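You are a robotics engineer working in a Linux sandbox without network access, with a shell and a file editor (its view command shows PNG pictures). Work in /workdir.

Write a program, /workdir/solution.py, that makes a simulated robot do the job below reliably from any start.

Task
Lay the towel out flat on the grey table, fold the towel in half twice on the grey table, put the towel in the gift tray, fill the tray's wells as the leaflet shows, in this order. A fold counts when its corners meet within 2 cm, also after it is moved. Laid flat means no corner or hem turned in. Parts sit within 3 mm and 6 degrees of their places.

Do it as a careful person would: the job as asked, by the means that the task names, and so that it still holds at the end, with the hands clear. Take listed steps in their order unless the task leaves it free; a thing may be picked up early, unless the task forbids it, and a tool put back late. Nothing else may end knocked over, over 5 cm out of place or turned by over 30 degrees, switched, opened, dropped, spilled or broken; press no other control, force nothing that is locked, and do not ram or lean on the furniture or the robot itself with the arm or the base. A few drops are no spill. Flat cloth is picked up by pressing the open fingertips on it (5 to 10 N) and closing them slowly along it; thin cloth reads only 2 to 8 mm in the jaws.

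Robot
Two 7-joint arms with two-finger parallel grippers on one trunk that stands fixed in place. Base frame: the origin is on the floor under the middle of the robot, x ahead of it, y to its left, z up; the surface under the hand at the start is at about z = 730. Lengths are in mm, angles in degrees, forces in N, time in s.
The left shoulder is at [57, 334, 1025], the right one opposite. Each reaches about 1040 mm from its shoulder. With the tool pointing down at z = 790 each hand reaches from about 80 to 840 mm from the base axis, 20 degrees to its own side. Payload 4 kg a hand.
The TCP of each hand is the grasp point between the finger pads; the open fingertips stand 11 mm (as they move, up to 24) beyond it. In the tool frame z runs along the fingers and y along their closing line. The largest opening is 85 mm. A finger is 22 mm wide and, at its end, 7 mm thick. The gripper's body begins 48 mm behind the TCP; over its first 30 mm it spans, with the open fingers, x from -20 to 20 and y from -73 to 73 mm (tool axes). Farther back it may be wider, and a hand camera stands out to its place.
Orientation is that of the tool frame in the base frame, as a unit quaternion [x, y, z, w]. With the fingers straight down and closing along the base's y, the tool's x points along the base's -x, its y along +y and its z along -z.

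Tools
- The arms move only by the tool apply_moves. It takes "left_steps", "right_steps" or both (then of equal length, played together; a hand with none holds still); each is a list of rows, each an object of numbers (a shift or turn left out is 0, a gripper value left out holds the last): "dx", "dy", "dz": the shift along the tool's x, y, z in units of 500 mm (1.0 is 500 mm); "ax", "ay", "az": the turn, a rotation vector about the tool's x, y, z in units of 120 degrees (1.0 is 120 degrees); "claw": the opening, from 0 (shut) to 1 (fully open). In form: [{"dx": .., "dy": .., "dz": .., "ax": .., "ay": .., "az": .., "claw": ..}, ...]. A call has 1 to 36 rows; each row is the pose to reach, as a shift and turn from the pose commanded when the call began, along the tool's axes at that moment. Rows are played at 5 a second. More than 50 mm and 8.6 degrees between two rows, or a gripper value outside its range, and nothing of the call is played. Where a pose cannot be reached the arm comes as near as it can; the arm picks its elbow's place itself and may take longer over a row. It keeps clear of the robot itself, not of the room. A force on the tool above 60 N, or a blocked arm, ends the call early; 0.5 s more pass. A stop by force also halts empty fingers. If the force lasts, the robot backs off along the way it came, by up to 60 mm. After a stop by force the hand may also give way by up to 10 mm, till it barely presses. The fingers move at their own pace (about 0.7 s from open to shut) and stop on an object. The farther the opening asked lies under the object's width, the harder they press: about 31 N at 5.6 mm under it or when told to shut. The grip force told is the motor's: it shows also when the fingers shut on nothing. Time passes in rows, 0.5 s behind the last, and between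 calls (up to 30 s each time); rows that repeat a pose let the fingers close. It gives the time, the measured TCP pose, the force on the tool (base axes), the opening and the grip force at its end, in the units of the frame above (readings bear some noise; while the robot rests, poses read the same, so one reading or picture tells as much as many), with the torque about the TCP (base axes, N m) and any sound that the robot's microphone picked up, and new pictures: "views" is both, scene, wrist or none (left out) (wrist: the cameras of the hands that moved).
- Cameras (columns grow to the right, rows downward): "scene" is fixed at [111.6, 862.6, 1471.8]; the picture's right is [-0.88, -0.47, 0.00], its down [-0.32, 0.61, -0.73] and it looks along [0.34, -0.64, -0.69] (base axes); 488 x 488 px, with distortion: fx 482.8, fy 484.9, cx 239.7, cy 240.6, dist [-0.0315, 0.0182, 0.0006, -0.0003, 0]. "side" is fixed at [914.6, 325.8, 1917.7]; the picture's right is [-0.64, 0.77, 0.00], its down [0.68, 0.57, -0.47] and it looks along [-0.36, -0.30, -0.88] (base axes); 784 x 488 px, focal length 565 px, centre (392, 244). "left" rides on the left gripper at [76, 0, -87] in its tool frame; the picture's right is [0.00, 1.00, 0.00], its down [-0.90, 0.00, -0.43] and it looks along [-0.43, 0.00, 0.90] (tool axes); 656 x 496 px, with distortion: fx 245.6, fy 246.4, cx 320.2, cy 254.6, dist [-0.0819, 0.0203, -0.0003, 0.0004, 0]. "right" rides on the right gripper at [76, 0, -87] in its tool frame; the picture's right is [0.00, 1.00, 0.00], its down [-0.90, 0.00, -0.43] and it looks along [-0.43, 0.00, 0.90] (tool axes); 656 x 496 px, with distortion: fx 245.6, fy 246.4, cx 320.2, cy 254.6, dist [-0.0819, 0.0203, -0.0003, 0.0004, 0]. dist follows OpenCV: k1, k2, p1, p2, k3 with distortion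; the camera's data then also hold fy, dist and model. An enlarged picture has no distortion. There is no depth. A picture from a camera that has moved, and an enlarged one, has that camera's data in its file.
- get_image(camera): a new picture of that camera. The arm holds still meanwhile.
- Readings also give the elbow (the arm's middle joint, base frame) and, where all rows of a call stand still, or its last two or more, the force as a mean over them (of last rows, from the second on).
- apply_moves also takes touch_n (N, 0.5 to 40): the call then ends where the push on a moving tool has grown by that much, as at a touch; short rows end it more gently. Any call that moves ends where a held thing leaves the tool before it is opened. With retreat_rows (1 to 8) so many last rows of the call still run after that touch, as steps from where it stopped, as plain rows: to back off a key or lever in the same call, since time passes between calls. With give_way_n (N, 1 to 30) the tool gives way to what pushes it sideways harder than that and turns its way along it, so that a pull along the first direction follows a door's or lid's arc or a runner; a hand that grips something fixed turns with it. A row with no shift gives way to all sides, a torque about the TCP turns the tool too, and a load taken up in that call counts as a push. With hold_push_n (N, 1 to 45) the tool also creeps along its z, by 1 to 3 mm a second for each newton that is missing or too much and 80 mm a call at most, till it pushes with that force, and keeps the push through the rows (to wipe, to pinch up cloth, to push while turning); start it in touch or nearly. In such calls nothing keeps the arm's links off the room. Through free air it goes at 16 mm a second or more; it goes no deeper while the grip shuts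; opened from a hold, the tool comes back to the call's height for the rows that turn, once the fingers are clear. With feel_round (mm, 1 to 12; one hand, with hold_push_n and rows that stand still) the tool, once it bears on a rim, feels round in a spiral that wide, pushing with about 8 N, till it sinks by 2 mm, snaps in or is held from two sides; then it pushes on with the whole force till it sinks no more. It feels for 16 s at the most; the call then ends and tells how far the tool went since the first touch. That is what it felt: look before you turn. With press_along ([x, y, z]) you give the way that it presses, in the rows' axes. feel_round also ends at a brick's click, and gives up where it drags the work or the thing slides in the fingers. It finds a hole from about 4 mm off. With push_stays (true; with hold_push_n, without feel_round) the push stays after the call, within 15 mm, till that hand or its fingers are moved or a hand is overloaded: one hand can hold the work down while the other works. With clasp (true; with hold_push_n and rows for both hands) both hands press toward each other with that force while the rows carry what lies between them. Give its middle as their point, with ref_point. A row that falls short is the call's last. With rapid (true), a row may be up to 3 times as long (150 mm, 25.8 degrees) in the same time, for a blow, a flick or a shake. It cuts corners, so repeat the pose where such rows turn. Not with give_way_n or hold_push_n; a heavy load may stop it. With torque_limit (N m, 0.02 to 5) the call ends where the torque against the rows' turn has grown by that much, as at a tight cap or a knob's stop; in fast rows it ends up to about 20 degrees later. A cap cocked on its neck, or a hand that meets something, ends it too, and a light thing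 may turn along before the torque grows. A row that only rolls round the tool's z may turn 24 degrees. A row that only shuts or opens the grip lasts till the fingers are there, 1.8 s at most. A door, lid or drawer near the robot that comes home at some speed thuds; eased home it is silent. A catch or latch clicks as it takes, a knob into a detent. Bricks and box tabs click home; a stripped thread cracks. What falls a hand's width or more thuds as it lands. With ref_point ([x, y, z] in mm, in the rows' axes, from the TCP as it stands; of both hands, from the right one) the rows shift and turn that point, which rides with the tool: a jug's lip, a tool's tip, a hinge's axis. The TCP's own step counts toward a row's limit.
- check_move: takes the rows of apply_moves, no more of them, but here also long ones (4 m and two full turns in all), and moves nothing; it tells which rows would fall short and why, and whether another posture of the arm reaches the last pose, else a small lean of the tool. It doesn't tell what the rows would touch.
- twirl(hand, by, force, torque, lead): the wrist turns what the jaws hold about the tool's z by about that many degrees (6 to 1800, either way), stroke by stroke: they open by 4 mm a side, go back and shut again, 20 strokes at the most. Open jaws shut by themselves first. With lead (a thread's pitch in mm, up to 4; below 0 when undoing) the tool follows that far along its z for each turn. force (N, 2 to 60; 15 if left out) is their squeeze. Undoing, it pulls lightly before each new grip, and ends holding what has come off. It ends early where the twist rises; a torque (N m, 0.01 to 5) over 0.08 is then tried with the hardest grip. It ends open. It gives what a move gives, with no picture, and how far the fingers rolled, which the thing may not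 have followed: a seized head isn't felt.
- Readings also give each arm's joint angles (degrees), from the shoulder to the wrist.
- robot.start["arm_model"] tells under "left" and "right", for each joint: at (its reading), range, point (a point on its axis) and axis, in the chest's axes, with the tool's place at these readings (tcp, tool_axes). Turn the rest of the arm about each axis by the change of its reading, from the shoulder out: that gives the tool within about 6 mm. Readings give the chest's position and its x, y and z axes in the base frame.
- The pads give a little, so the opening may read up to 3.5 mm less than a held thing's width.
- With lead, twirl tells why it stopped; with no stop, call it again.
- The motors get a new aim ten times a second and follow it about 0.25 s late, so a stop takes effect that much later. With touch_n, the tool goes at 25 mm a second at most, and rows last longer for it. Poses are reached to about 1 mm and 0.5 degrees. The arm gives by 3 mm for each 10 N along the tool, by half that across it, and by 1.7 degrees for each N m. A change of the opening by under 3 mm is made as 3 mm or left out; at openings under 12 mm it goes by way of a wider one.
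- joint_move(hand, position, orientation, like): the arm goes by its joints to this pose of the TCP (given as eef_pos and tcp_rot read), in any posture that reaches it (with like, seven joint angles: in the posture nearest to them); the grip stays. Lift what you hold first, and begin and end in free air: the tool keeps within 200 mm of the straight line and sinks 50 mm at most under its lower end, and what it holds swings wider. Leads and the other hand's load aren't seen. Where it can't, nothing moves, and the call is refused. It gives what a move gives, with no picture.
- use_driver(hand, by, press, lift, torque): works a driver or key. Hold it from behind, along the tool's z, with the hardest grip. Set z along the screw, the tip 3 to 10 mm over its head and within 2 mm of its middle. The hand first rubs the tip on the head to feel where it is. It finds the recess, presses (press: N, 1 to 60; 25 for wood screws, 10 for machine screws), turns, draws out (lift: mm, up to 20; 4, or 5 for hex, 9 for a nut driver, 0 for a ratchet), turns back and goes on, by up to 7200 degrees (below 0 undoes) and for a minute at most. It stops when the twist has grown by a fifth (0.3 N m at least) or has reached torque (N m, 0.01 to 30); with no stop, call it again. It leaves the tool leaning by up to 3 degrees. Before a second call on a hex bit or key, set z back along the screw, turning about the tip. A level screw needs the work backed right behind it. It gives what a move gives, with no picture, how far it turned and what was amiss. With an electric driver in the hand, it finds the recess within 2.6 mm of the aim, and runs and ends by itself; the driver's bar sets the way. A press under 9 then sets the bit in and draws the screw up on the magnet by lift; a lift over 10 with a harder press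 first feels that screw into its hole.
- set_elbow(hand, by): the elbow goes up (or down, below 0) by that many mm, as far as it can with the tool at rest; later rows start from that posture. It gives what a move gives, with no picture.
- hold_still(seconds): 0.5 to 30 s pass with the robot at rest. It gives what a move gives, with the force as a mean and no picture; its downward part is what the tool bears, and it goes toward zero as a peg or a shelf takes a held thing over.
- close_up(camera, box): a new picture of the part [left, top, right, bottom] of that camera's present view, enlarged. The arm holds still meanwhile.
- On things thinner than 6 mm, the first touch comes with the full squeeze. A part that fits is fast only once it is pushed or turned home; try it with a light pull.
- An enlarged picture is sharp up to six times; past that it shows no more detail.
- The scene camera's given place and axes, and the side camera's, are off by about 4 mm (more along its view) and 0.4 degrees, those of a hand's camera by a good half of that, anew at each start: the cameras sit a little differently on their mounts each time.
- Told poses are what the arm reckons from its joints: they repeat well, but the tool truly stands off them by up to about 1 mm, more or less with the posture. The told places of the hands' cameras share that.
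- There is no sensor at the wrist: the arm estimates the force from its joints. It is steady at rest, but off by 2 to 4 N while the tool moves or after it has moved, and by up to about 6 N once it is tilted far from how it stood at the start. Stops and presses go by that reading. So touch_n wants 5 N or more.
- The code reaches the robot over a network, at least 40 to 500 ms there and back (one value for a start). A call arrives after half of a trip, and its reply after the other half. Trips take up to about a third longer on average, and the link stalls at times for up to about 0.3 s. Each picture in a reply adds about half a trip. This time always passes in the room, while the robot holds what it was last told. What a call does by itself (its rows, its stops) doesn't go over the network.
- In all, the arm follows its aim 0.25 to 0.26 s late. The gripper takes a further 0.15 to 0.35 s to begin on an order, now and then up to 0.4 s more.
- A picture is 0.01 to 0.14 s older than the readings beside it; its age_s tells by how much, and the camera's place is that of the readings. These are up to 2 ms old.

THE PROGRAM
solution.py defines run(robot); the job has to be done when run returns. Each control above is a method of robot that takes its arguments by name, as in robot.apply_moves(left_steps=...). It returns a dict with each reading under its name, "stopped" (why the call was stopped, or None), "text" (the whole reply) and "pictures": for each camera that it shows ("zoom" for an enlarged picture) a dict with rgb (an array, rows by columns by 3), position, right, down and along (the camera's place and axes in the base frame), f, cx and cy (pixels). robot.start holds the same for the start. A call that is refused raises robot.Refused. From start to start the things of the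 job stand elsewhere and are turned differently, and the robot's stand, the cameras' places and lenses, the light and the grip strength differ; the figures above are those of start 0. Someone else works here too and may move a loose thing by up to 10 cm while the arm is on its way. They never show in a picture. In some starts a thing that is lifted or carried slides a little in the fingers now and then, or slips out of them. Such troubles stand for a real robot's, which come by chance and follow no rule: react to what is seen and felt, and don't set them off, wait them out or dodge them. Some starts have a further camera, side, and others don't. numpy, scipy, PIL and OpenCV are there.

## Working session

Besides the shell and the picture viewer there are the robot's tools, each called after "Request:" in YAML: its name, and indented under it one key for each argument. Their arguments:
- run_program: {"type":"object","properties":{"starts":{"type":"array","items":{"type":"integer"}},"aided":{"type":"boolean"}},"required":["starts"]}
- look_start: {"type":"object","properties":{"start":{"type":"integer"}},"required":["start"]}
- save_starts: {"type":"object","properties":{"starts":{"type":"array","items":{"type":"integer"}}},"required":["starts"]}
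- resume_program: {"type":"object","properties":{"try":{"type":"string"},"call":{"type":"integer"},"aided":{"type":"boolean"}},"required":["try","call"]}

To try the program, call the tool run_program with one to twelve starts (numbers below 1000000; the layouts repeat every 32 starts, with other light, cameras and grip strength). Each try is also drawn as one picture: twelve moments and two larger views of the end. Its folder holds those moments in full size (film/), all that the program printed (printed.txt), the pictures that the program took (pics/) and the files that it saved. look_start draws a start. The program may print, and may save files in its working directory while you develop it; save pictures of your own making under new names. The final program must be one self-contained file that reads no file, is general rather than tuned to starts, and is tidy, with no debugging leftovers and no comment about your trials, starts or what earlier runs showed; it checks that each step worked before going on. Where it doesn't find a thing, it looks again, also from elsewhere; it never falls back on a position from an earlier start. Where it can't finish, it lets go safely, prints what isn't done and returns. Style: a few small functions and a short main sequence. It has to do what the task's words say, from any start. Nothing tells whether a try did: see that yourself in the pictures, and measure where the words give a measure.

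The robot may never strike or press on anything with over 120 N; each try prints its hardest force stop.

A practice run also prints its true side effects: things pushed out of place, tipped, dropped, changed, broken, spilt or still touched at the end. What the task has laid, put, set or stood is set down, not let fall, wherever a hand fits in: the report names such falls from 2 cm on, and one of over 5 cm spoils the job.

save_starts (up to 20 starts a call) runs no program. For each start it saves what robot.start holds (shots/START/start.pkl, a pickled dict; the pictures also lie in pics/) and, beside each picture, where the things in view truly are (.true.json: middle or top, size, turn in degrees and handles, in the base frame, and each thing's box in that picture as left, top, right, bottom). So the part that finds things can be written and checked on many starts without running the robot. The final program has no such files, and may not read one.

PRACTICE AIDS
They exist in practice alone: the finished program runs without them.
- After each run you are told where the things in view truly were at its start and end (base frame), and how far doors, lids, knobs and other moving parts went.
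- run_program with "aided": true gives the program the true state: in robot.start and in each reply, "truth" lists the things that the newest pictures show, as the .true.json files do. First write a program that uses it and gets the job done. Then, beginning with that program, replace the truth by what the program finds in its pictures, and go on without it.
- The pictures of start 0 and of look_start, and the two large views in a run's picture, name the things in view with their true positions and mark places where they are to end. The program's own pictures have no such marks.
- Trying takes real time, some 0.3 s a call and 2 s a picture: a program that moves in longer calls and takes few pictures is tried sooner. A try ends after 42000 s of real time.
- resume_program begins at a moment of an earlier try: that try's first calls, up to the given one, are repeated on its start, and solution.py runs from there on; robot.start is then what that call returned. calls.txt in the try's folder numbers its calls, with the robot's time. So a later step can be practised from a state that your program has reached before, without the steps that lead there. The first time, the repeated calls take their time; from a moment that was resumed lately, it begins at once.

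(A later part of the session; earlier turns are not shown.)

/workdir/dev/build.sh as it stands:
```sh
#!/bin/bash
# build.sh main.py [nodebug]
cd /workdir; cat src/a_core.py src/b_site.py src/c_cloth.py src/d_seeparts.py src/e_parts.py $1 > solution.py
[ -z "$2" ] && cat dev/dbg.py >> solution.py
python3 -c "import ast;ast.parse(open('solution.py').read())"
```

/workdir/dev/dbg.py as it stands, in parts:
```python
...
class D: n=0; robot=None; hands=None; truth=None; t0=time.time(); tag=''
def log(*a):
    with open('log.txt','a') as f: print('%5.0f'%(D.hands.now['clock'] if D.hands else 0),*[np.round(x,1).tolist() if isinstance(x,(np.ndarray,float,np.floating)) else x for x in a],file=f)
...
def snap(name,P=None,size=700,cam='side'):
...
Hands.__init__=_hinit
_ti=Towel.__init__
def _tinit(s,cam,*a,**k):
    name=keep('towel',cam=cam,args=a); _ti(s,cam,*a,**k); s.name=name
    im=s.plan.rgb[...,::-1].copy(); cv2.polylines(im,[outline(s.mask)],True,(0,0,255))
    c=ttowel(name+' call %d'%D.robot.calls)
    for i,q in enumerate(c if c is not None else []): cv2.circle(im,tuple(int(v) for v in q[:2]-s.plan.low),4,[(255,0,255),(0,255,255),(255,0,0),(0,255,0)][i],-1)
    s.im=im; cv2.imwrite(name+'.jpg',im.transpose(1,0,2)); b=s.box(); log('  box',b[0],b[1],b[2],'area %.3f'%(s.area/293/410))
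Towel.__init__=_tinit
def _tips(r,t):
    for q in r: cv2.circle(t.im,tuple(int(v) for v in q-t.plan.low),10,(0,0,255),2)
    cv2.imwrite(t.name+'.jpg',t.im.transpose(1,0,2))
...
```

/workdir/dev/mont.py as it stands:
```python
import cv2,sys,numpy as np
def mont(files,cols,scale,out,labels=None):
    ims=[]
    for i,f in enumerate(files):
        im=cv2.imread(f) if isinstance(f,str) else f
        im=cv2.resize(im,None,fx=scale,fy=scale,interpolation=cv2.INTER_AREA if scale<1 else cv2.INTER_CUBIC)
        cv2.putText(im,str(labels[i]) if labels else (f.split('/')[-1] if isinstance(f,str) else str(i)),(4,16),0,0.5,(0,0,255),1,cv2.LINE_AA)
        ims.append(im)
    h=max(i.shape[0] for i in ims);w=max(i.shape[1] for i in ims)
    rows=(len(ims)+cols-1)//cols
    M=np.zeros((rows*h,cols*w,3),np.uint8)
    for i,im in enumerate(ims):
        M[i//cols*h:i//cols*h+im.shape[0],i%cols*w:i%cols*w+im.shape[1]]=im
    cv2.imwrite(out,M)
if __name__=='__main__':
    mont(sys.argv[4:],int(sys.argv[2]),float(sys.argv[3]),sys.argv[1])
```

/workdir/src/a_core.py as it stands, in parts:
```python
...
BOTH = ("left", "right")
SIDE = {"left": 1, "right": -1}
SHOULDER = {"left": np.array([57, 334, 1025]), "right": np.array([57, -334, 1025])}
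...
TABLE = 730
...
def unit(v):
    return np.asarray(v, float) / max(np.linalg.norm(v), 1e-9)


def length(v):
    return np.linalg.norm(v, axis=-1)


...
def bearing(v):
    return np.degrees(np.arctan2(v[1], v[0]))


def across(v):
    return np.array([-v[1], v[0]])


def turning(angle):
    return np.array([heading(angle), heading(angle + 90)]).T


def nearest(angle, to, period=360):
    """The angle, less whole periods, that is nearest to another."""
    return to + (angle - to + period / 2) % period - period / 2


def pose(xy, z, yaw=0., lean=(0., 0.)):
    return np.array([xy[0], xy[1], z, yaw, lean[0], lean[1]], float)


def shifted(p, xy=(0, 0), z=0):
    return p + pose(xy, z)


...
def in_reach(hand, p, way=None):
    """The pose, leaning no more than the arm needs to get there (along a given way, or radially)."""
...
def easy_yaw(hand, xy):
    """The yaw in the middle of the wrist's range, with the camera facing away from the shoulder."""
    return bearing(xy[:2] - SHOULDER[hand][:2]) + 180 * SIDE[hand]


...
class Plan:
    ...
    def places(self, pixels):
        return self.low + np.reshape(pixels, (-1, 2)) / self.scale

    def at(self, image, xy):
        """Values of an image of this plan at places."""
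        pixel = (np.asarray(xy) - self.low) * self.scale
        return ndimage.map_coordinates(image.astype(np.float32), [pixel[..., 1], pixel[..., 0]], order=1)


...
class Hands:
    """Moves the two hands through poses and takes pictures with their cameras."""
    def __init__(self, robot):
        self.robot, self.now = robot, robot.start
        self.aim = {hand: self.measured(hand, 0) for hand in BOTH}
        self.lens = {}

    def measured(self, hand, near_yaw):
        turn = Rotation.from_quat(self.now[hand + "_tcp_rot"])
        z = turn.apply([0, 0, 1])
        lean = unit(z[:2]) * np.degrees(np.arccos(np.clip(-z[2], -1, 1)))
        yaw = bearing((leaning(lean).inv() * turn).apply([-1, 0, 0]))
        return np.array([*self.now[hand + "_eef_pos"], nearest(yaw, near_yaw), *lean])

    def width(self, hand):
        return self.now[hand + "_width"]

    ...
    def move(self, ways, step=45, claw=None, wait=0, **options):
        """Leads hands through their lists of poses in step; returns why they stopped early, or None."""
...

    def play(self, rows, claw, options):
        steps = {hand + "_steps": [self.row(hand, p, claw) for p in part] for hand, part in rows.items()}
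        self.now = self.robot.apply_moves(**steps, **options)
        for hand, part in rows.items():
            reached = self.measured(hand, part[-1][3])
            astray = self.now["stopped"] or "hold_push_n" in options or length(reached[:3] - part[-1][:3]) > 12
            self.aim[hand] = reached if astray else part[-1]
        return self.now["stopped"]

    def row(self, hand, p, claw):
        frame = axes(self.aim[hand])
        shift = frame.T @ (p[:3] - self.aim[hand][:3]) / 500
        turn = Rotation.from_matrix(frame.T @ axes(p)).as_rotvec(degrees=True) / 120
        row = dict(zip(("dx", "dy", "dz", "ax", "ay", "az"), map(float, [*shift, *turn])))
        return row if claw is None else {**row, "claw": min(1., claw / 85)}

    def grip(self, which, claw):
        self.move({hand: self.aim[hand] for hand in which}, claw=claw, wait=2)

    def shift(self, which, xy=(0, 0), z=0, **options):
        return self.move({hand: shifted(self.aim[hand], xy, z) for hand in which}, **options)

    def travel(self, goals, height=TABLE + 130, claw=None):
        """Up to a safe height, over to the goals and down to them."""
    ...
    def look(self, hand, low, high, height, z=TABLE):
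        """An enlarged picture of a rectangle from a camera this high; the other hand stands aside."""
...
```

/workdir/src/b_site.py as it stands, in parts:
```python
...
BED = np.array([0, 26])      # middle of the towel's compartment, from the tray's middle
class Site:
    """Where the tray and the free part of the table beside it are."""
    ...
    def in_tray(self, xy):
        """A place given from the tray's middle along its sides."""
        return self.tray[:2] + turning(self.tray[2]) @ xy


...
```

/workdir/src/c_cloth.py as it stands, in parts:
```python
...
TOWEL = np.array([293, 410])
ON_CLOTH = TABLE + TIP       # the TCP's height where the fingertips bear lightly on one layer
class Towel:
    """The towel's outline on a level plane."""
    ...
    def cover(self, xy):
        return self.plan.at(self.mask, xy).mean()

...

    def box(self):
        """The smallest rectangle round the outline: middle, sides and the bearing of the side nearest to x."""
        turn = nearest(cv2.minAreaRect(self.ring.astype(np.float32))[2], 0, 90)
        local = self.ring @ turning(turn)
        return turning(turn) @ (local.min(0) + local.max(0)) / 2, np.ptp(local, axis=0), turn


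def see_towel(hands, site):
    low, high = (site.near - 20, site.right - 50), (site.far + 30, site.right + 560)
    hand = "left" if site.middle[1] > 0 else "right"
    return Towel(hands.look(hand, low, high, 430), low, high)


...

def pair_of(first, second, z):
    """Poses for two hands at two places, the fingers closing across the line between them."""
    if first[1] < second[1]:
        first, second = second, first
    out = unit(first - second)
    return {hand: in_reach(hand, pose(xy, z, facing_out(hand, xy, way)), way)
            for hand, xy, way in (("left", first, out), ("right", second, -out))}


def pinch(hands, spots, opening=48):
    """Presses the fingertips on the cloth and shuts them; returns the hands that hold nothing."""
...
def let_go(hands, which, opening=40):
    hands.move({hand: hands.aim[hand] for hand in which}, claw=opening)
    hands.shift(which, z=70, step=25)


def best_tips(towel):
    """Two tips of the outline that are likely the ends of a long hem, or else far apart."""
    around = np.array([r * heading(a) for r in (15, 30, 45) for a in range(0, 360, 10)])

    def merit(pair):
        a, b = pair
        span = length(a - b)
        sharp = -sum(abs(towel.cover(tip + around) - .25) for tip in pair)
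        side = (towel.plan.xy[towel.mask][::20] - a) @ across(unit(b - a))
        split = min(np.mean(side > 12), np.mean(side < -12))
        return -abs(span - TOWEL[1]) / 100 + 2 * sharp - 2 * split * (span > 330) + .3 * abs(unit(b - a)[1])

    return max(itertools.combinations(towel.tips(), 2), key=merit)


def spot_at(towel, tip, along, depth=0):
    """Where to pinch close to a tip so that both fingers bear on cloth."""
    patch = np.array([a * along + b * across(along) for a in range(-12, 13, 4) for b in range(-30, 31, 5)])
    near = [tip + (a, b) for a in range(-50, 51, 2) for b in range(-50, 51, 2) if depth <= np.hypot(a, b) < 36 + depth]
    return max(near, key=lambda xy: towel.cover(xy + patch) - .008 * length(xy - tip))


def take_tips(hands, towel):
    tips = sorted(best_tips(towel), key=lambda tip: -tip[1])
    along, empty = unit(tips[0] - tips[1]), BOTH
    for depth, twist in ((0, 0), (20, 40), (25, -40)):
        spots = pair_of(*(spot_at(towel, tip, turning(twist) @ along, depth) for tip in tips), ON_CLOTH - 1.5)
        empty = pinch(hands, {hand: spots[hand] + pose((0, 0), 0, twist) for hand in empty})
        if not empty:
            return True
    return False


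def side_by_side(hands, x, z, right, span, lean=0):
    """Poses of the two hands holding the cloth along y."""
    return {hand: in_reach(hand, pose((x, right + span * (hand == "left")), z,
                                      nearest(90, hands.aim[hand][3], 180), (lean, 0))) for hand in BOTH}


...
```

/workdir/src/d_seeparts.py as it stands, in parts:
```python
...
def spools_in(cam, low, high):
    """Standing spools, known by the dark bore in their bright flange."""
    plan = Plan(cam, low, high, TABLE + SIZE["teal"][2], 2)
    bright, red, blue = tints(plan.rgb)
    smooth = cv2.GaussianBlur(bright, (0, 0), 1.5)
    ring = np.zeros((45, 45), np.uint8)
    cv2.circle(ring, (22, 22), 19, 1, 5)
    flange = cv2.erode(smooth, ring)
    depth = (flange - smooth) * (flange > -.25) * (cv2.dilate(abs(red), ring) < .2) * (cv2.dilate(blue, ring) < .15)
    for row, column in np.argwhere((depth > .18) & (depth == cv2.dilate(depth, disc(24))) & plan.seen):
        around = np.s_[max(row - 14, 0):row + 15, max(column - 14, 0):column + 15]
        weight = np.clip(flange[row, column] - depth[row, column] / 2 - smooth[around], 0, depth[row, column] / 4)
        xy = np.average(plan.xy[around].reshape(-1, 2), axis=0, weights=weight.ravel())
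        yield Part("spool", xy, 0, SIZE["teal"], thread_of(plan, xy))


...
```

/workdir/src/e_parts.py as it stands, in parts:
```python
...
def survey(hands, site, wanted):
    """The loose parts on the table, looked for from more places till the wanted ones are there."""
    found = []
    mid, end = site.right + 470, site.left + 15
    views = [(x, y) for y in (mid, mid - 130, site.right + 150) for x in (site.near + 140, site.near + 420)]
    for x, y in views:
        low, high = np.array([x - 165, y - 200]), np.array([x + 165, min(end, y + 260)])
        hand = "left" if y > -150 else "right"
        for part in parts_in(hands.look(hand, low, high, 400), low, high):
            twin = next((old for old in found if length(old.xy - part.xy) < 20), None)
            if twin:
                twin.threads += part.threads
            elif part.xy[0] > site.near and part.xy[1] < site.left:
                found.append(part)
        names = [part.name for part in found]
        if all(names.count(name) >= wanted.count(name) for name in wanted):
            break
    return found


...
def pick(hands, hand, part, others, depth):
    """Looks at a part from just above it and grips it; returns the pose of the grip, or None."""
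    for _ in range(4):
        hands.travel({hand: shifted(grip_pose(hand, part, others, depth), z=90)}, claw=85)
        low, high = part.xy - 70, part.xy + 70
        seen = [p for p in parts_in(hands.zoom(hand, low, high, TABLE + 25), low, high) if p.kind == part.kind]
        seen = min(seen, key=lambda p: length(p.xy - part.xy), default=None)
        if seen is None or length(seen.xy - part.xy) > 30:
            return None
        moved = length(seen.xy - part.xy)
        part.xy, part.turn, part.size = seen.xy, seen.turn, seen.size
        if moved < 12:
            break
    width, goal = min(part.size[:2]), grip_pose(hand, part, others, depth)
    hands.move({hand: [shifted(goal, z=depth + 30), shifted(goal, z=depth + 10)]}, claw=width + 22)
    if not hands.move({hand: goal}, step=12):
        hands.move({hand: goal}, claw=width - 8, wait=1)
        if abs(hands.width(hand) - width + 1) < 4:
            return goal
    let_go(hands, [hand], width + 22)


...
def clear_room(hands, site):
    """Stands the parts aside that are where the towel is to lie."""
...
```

View /workdir/dev/m.png

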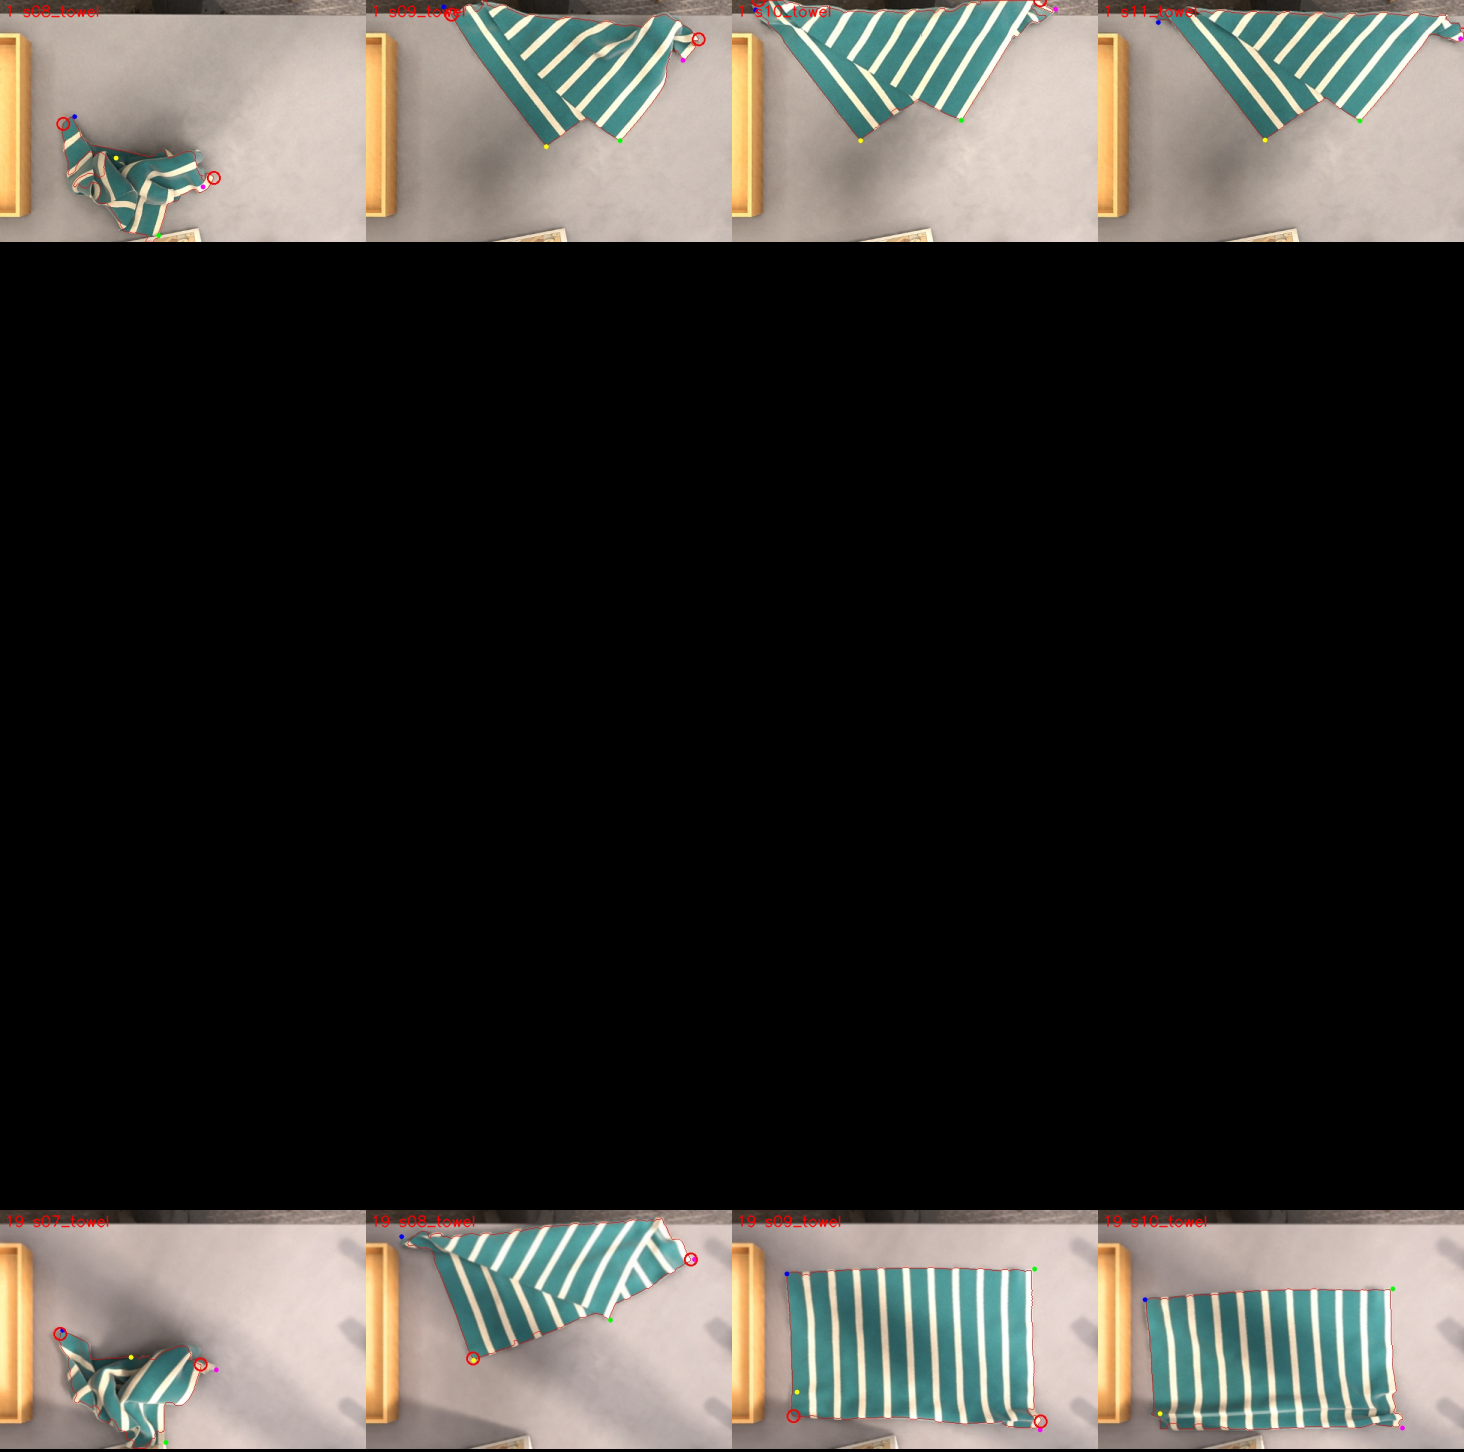

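```bash
cd /workdir/runs; for s in 2 11 12 17; do echo == $s; head -14 017_start$s/log.txt | cut -c1-200; done; grep -h "pinch\|stretch" 017_start19/log.txt | cut -c1-200
```

```text
== 2
    4 site [524.0, -124.0, 0.0] 334.0 680.0 19.0 723.0
    5 s01_parts cream(449,569)[cr 3] cedar(609,545)[ce 3]
    6 s02_parts teal(667,511)[te 2] yellow(652,600)[ye 3] cedar(609,545)[ce 3] cedar(735,399)[ce 1]
    8 s03_parts cream(449,570)[cr 3] cedar(609,545)[ce 3]
    9 s04_parts cream(589,240)[ce 218] teal(667,511)[te 2] yellow(652,600)[ye 3] cedar(788,220)[ce 188] cedar(730,401)[ce 5] cedar(609,544)[ce 2]
   11 s05_parts 
   12 s06_parts cream(589,240)[ce 218] cedar(788,219)[ce 189] cedar(730,400)[ce 5] soap(835,185)[ce 238]
   13 s07_parts cream(449,569)[cr 3]
   19 pick left cream None 52.4
   20 s08_parts cream(449,569)[cr 3] cedar(609,545)[ce 2]
   22 s09_parts teal(667,511)[te 1] cedar(731,400)[ce 4] cedar(609,545)[ce 2]
   23 s10_parts teal(595,283)[ce 183] cream(449,569)[cr 3] cedar(608,544)[ce 2]
   24 s11_parts teal(667,511)[te 1] cedar(788,219)[ce 189] cedar(731,400)[ce 4] cedar(609,544)[ce 2]
   26 s12_parts 
== 11
    5 site [426.0, -26.0, 0.0] 238.0 582.0 117.0 823.0
    7 s01_parts teal(301,598)[te 5] cream(396,657)[cr 6] cedar(461,730)[ce 5] cedar(312,528)[ce 4] soap(493,547)[so 4]
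    9 s02_parts yellow(685,702)[ye 6]
   11 s03_parts teal(301,599)[te 5]
   18 pick left teal None 52.5
   20 s04_parts teal(301,599)[te 5] cream(396,657)[cr 6] cedar(461,731)[ce 5] cedar(312,528)[ce 4] soap(493,547)[so 5]
   22 s05_parts yellow(685,702)[ye 6]
   24 s06_parts teal(301,599)[te 5]
   31 pick left teal None 52.5
   32 s07_parts teal(301,599)[te 5] cream(396,657)[cr 6] cedar(461,731)[ce 5] cedar(312,528)[ce 4] soap(493,547)[so 4]
   34 s08_parts cream(596,403)[so 176]
   36 s09_parts teal(301,599)[te 6] cream(396,657)[cr 6] cedar(312,528)[ce 4] soap(493,548)[so 5]
   38 s10_parts cedar(625,370)[so 219] soap(661,342)[so 264]
   40 s11_parts 
== 12
    4 site [376.0, -466.0, 0.0] 232.0 532.0 -323.0 373.0
    6 s01_parts cream(408,267)[cr 2]
    7 s02_parts cedar(533,219)[ce 2] cedar(618,381)[ce 183]
    9 s03_parts cream(409,267)[cr 2]
   10 s04_parts cedar(532,220)[ce 3]
   14 s05_parts 
   18 s06_parts cream(816,-119)[so 234] cream(812,-95)[so 211] cream(814,-78)[so 198] cedar(701,-338)[so 421]
   19 s07_parts cedar(534,221)[ce 4]
   25 pick left cedar None 50.4
   27 s08_parts cream(409,267)[cr 3]
   28 s09_parts cedar(534,219)[ce 2]
   30 s10_parts cream(409,267)[cr 3]
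   31 s11_parts cedar(533,220)[ce 3]
   34 s12_parts 
== 17
    7 site [422.0, -620.0, 0.0] 240.0 578.0 -477.0 219.0
    9 s01_parts cream(304,-147)[cr 3] spool(482,17)[ye 2] teal(291,105)[te 3] cedar(450,-58)[ce 3] cedar(421,80)[ce 3]
   12 s02_parts cream(495,187)[ce 131] soap(593,42)[so 3]
   14 s03_parts cream(306,-147)[cr 5] yellow(483,17)[ye 3] teal(293,104)[te 5] cedar(422,79)[ce 5] cedar(451,-58)[ce 4]
   17 s04_parts cream(303,-148)[cr 3] cream(373,-143)[cr 72]
   24 pick left cream None 52.5
   26 s05_parts cream(303,-147)[cr 3] spool(481,17)[ye 2] teal(291,105)[te 3] cedar(450,-58)[ce 2] cedar(421,80)[ce 3]
   29 s06_parts cream(495,189)[ce 132] soap(593,42)[so 3]
   31 s07_parts cream(306,-147)[cr 5] yellow(483,17)[ye 3] teal(293,104)[te 5] cedar(422,79)[ce 4] cedar(452,-58)[ce 4]
   34 s08_parts cream(303,-148)[cr 3] cream(372,-143)[cr 72]
   41 pick left cream None 52.5
   44 s09_parts cream(304,-147)[cr 3] spool(482,17)[ye 2] teal(291,105)[te 3] cedar(450,-58)[ce 3] cedar(421,80)[ce 3]
   47 s10_parts cream(496,187)[ce 131] soap(593,43)[so 3]
   49 s11_parts cream(306,-147)[cr 5] yellow(482,17)[ye 3] teal(293,104)[te 5] cedar(422,79)[ce 4] cedar(451,-59)[ce 4]
   74 pinch l [645.0, 125.0, 256.5, 0.0, 0.0] w 4.4 F 5.6 r [600.0, -63.0, -283.5, 0.0, 0.0] w 9.2 F 6.1
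   85 stretch 437.3 [-0.8, -5.1, 0.4] [-0.2, 5.1, 0.1] 3.6 2.7
  112 pinch l [438.0, 322.0, 293.6, 0.0, 0.0] w 2.7 F 6.9 r [581.0, -5.0, -246.4, 0.0, 0.0] w 6.8 F 8.6
  117 stretch 369.2 [-0.1, 0.5, 0.2] [-0.2, 1.3, -0.1] 2.7 2.7
  143 pinch l [698.0, 303.0, 267.1, 0.0, 0.0] w 3.2 F 3.8 r [679.0, -71.0, -272.9, 0.0, 0.0] w 4.8 F 5.2
  148 stretch 376.4 [-0.7, -2.3, -0.7] [-0.2, 2.6, -1.0] 3.2 4.4
```

```bash
cd /workdir/dev; rm -f m.png; python3 - <<'E'
import pickle
from mont import mont
F=['2/s01','2/s04','2/s07','12/s01','12/s02','12/s03','12/s05','12/s07','17/s02','17/s04','11/s02','11/s08']
mont([pickle.load(open(f'../runs/017_start{f}_parts.pkl','rb'))['cam']['rgb'][...,::-1].copy() for f in F],4,.6,'m.png',F)
E
```

```text
(no output)
```

View /workdir/dev/m.png

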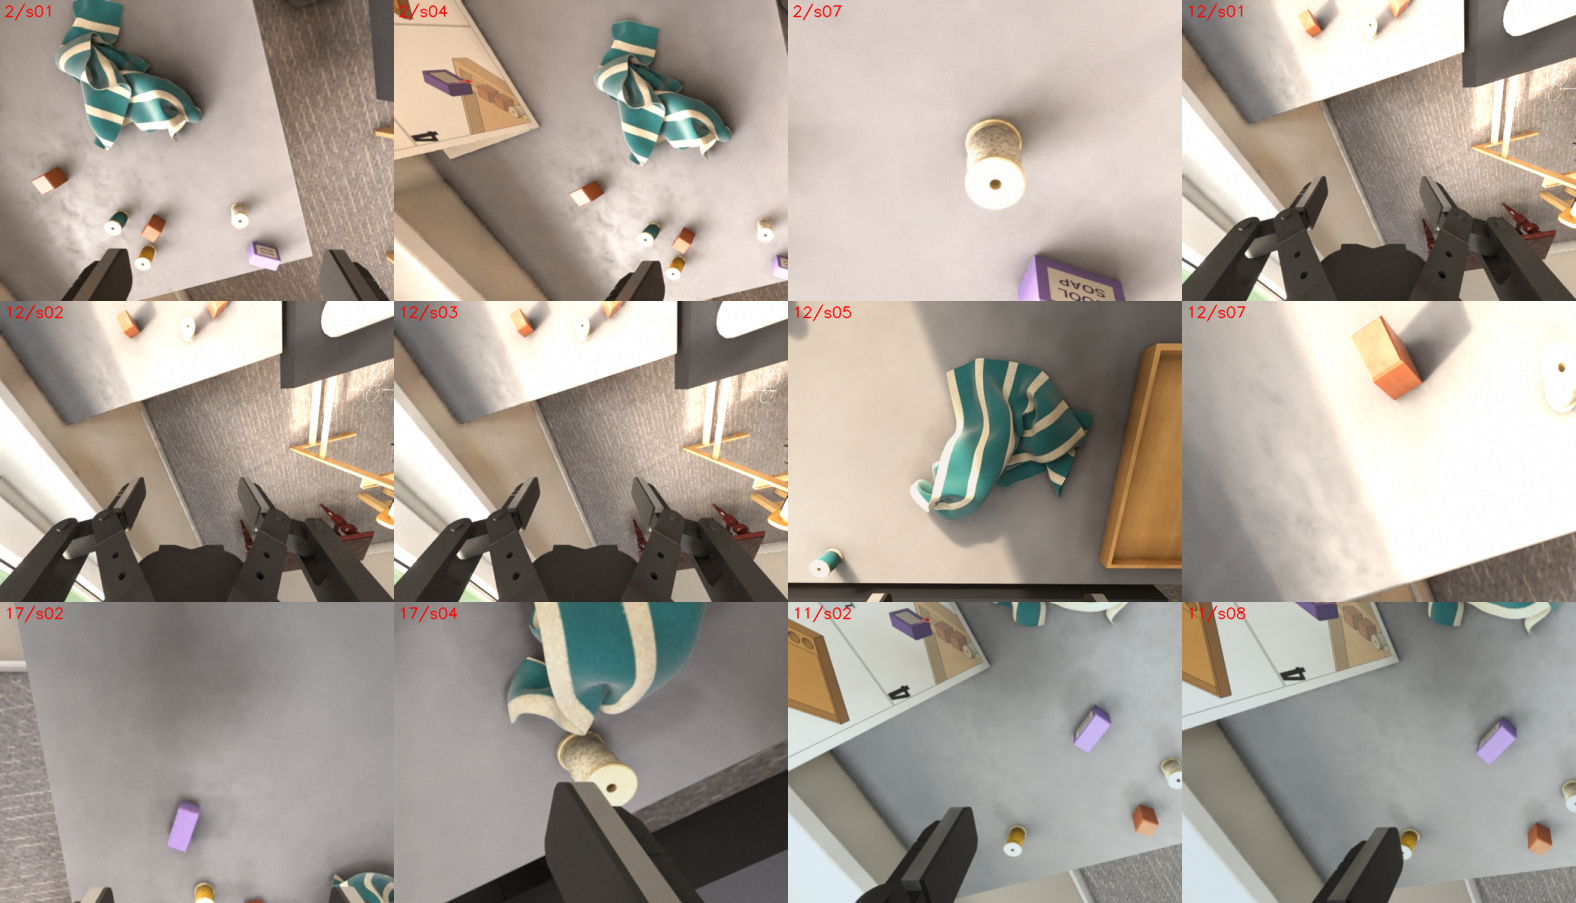

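```bash
cd /workdir/src; python3 - <<'E'
import re
def sub(f,a,b):
    s=open(f).read(); assert a in s,(f,a); open(f,'w').write(s.replace(a,b))
sub('a_core.py','''        self.aim = {hand: self.measured(hand, 0) for hand in BOTH}
        self.lens = {}
''','''        self.aim, self.lens = {}, {}
        for hand in BOTH:
            wrist_turn = SIDE[hand] * self.now[hand + "_joint angles"][6]
            self.aim[hand] = self.measured(hand, easy_yaw(hand, self.now[hand + "_eef_pos"]) - wrist_turn)
''')
s=open('a_core.py').read(); a=s.index('    def play('); b=s.index('    def row(')
s=s[:a]+'''    def play(self, rows, claw, options):
        steps = {hand + "_steps": [self.row(hand, p, claw) for p in part] for hand, part in rows.items()}
        self.now = self.robot.apply_moves(**steps, **options)
        reached = {hand: self.measured(hand, (self.aim[hand][3] + part[-1][3]) / 2) for hand, part in rows.items()}
        off = [reached[hand] - part[-1] for hand, part in rows.items()]
        short = any(length(d[:3]) > 12 or length(d[3:]) > 4 for d in off)
        astray = self.now["stopped"] or short or "hold_push_n" in options
        self.aim.update(reached if astray else {hand: part[-1] for hand, part in rows.items()})
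        return self.now["stopped"] or ("fell short" if short else None)

'''+s[b:]
s=s.replace('''        self.move({hand: self.aim[hand] for hand in which}, claw=claw, wait=2)
''','''        """Opens or shuts the fingers and waits till they stand still."""
        self.move({hand: self.aim[hand] for hand in which}, claw=claw, wait=3)
        for _ in range(3):
            before = [self.width(hand) for hand in which]
            if all(abs(width - claw) < 4 for width in before):
                return
            self.move({hand: self.aim[hand] for hand in which})
            if np.allclose(before, [self.width(hand) for hand in which], atol=.5):
                return
''')
s=s.replace("    return bearing(xy[:2] - SHOULDER[hand][:2])","    return bearing(np.subtract(xy[:2], SHOULDER[hand][:2]))")
open('a_core.py','w').write(s)
sub('e_parts.py','''        hands.move({hand: goal}, claw=width - 8, wait=1)
''','''        hands.grip([hand], width - 8)
''')
sub('e_parts.py','''            elif part.xy[0] > site.near and part.xy[1] < site.left:
''','''            elif part.xy[0] > site.near and (part.xy[0] < site.far or part.xy[1] > site.right + 340):
''')
sub('d_seeparts.py','depth > .18','depth > .28')
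s=open('c_cloth.py').read()
s=s.replace('''    def box(self):''','''    def hem(self, tip, along, inward):
        """From 0 to 1: how much the outline from a tip on looks like a long hem, which the stripes meet squarely."""
        line = tip + np.arange(10, 110, 2)[:, None] * along
        edge = self.cover(line + 14 * inward) - self.cover(line - 14 * inward)
        inside = np.vstack([line + depth * inward for depth in (15, 25, 35)])
        changes = [np.mean((self.plan.at(self.teal, inside + 2 * way) - self.plan.at(self.teal, inside - 2 * way)) ** 2)
                   for way in (along, inward)]
        return max(edge, 0) * max(changes[0] - changes[1], 0) / (sum(changes) + .01)

    def box(self):''')
s=s.replace('''def pair_of(first, second, z):
    """Poses for two hands at two places, the fingers closing across the line between them."""
    if first[1] < second[1]:
        first, second = second, first
    out = unit(first - second)
''','''def pair_of(first, second, z):
    """Poses for two hands at two places, the fingers closing across the line between them."""
    out = unit(first - second)
    if (out[1] if abs(out[1]) > .35 else out[0] * (first + second)[1]) < 0:
        first, second, out = second, first, -out
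''')
a=s.index('def best_tips'); b=s.index('def spot_at')
s=s[:a]+'''def best_tips(towel, clean):
    """Two tips that are likely the ends of a long hem, or else far apart; rather on the side that is clean."""
    def merit(pair):
        a, b = pair
        span, along = length(a - b), unit(b - a)
        hem = max(towel.hem(a, along, inward) + towel.hem(b, -along, inward)
                  for inward in (across(along), -across(along)))
        return -abs(span - TOWEL[1]) / 60 + (span > 330) * (hem + ((a + b) / 2 - towel.middle) @ clean / 150)

    return max(itertools.combinations(towel.tips(), 2), key=merit)


'''+s[b:]
s=s.replace('''def take_tips(hands, towel):
    tips = sorted(best_tips(towel), key=lambda tip: -tip[1])
''','''def take_tips(hands, towel, tips):
''')
a=s.index('def side_by_side')
s=s[:a]+'''def abreast(hands, middle, z, gap, lean=(0, 0)):
    """Poses of the hands that hold the cloth, the left one this gap from the right one."""
    return {hand: in_reach(hand, pose(middle + SIDE[hand] * gap / 2, z, nearest(bearing(gap), hands.aim[hand][3], 180), lean))
            for hand in BOTH}


def together(steps):
    return {hand: [step[hand] for step in steps] for hand in steps[0]}


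def stretch(hands):
    """Parts the hands along y till the cloth is taut; returns their distance."""
    span = hands.aim["left"][1] - hands.aim["right"][1]
    hands.move({hand: shifted(hands.aim[hand], Y * SIDE[hand] * max(5, (500 - span) / 2)) for hand in BOTH},
               step=10, touch_n=6)
    return hands.aim["left"][1] - hands.aim["right"][1] - 6


def drag(hands, first, second, by):
    """Slides the towel by pressing on two places."""
    spots = pair_of(first, second, ON_CLOTH)
    hands.travel({hand: shifted(p, z=30) for hand, p in spots.items()}, TABLE + 80, claw=30)
    hands.move({hand: [shifted(p, z=15), shifted(p, z=5), p, shifted(p, by), shifted(p, by, 15)]
                for hand, p in spots.items()}, step=15)


def spread(hands, site, towel, clean):
    """Lifts the towel by two tips, pulls it taut and lays it down; returns the side that trailed."""
    if not take_tips(hands, towel, best_tips(towel, clean)):
        let_go(hands, BOTH)
        return clean
    left, right = (hands.aim[hand][:2] for hand in BOTH)
    span, behind = length(left - right), (towel.middle - left) @ across(left - right) < 0
    hands.shift(BOTH, z=100, step=35)
    hands.move(abreast(hands, site.middle, TABLE + 370, span * Y), step=35)
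    start, span = span, stretch(hands)
    by_hem = start > 320 and 345 < span < 410
    way = -X if by_hem and behind else X
    end = np.array([site.far - 30 if way[0] > 0 else site.near + 5, max(site.middle[1], site.right + 40 + span / 2)])
    path = [(170, 345), (330, 320), (320, 285), (170, 145), (20, 15), (0, 3)]
    if not by_hem:
        path = [(260, 300), (250, 235), (20, 15), (0, 3)]
    hands.move(together([abreast(hands, np.maximum(end - way * back, (200, -1e3)) if up > 200 else end - way * back,
                                 ON_CLOTH + up, span * Y) for back, up in path]), step=30)
    let_go(hands, BOTH)
    if by_hem:
        drag(hands, *(end - 215 * way + side * (span / 2 - 35) * Y for side in (1, -1)), -way * (55 if way[0] < 0 else 70))
    return -way


def fold(hands, towel, way, end, layers):
    """Lifts the towel by the ends of its middle line and lays the hanging halves down along a way."""
    middle, size, turn = towel.box()
    axis = int(abs(way[1]))
    drop, half = size[axis] / 2, turning(turn)[:, 1 - axis] * (size[1 - axis] / 2 - 14)
    if pinch(hands, pair_of(middle + half, middle - half, ON_CLOTH - 2.5 + layers)):
        let_go(hands, BOTH)
        return False
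    gap = hands.aim["left"][:2] - hands.aim["right"][:2]
    gap = across(way) * np.sign(gap @ across(way)) * length(gap)
    hands.move(together([abreast(hands, middle, ON_CLOTH + drop + 25, gap),
                         abreast(hands, end - way * (drop + 55), ON_CLOTH + drop + 25, gap)]), step=25)
    snap('hang', [*(end - way * drop), TABLE + 100], 500)
    path = [(drop + 30, drop - 5, 0), (60, 35, 20), (20, 8, 25), (0, 2, 25)]
    hands.move(together([abreast(hands, end - way * back, ON_CLOTH + up, gap, -way * lean) for back, up, lean in path]), step=25)
    let_go(hands, BOTH, 30)
    return True


def to_tray(hands, site, towel, crease, way):
    """Lifts the folded towel by the middle of its last crease and lays it in the tray along a way."""
    middle, size, turn = towel.box()
    drop, out = abs(size @ crease), turning(turn) @ crease
    xy = middle + out * (drop / 2 - 24)
    yaw = nearest(bearing(out) + 90, easy_yaw("right", xy), 180)
    if pinch(hands, {"right": in_reach("right", pose(xy, ON_CLOTH + 1.5, yaw), across(out))}):
        let_go(hands, ["right"])
        return False
    end = site.in_tray(BED) + way * (drop / 2 - 12)
    spin = nearest(bearing(way) - bearing(out), easy_yaw("right", end) - yaw)
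    hands.move({"right": [in_reach("right", pose(middle, ON_CLOTH + drop + 55, yaw))]}, step=20)
    snap('hang', [*middle, TABLE + 100], 400)
    path = [(drop + 10, drop + 50, 0), (drop + 5, drop - 15, 0), (50, 35, 10), (15, 10, 15), (0, 6, 15)]
    hands.move({"right": [in_reach("right", pose(end - way * back, ON_CLOTH + 5 + up, yaw + spin, -way * lean))
                          for back, up, lean in path]}, step=20)
    let_go(hands, ["right"], 30)
    return True


'''
open('c_cloth.py','w').write(s)
sub('../dev/dbg.py','''def _tips(r,t):''','''def _tips(r,t,*a):''')
sub('../dev/dbg.py','''_ti=Towel''','''_pl=Hands.play
def _play(s,rows,*a):
    r=_pl(s,rows,*a)
    if r=='fell short': log('  SHORT',*[x for h in rows for x in(h,rows[h][-1],s.aim[h])],s.now['text'][:330].replace('\\n',' '))
    return r
Hands.play=_play
def gaps():
    c=[t for t in D.truth or [] if t['name']=='towel']
    if c:
        c=np.array(c[0]['own_corners']); log('  GAPS',{'%d%d'%(i,j):int(length(c[i]-c[j])) for i in range(4) for j in range(i+1,4) if length(c[i]-c[j])<150})
_ti=Towel''')
sub('../dev/dbg.py',"'area %.3f'%(s.area/293/410))","'area %.3f'%(s.area/293/410)); gaps()")
E
cat > ../dev/x1.py <<'E'
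def run(robot):
    hands=Hands(robot); site=Site(hands); log('site',site.tray,site.near,site.far,site.right,site.left)
    clear_room(hands,site)
    clean=np.zeros(2); towel=see_towel(hands,site)
    for k in range(4):
        clean=spread(hands,site,towel,clean); towel=see_towel(hands,site)
        if towel.area>.96*293*410: break
    else: return
    m=towel.box()[0]
    if ORDER(site)=='X':
        fold(hands,towel,-X,np.array([site.near+120,m[1]]),1); towel=see_towel(hands,site); m=towel.box()[0]
        fold(hands,towel,-Y,np.array([m[0],m[1]-100]),2); towel=see_towel(hands,site)
        to_tray(hands,site,towel,-Y,-X)
    else:
        fold(hands,towel,-Y,np.array([m[0],m[1]-100]),1); towel=see_towel(hands,site); m=towel.box()[0]
        fold(hands,towel,-X,np.array([site.near+120,m[1]]),2); towel=see_towel(hands,site)
        to_tray(hands,site,towel,-X,-Y)
    c=site.in_tray(BED); Towel(hands.look('right',c-180,c+180,330),c-180,c+180,TABLE+12)
def ORDER(site): return 'X' if round((site.right+187)/50-.1)%2 else 'Y'
E
../dev/build.sh dev/x1.py
```

```text
(no output)
```

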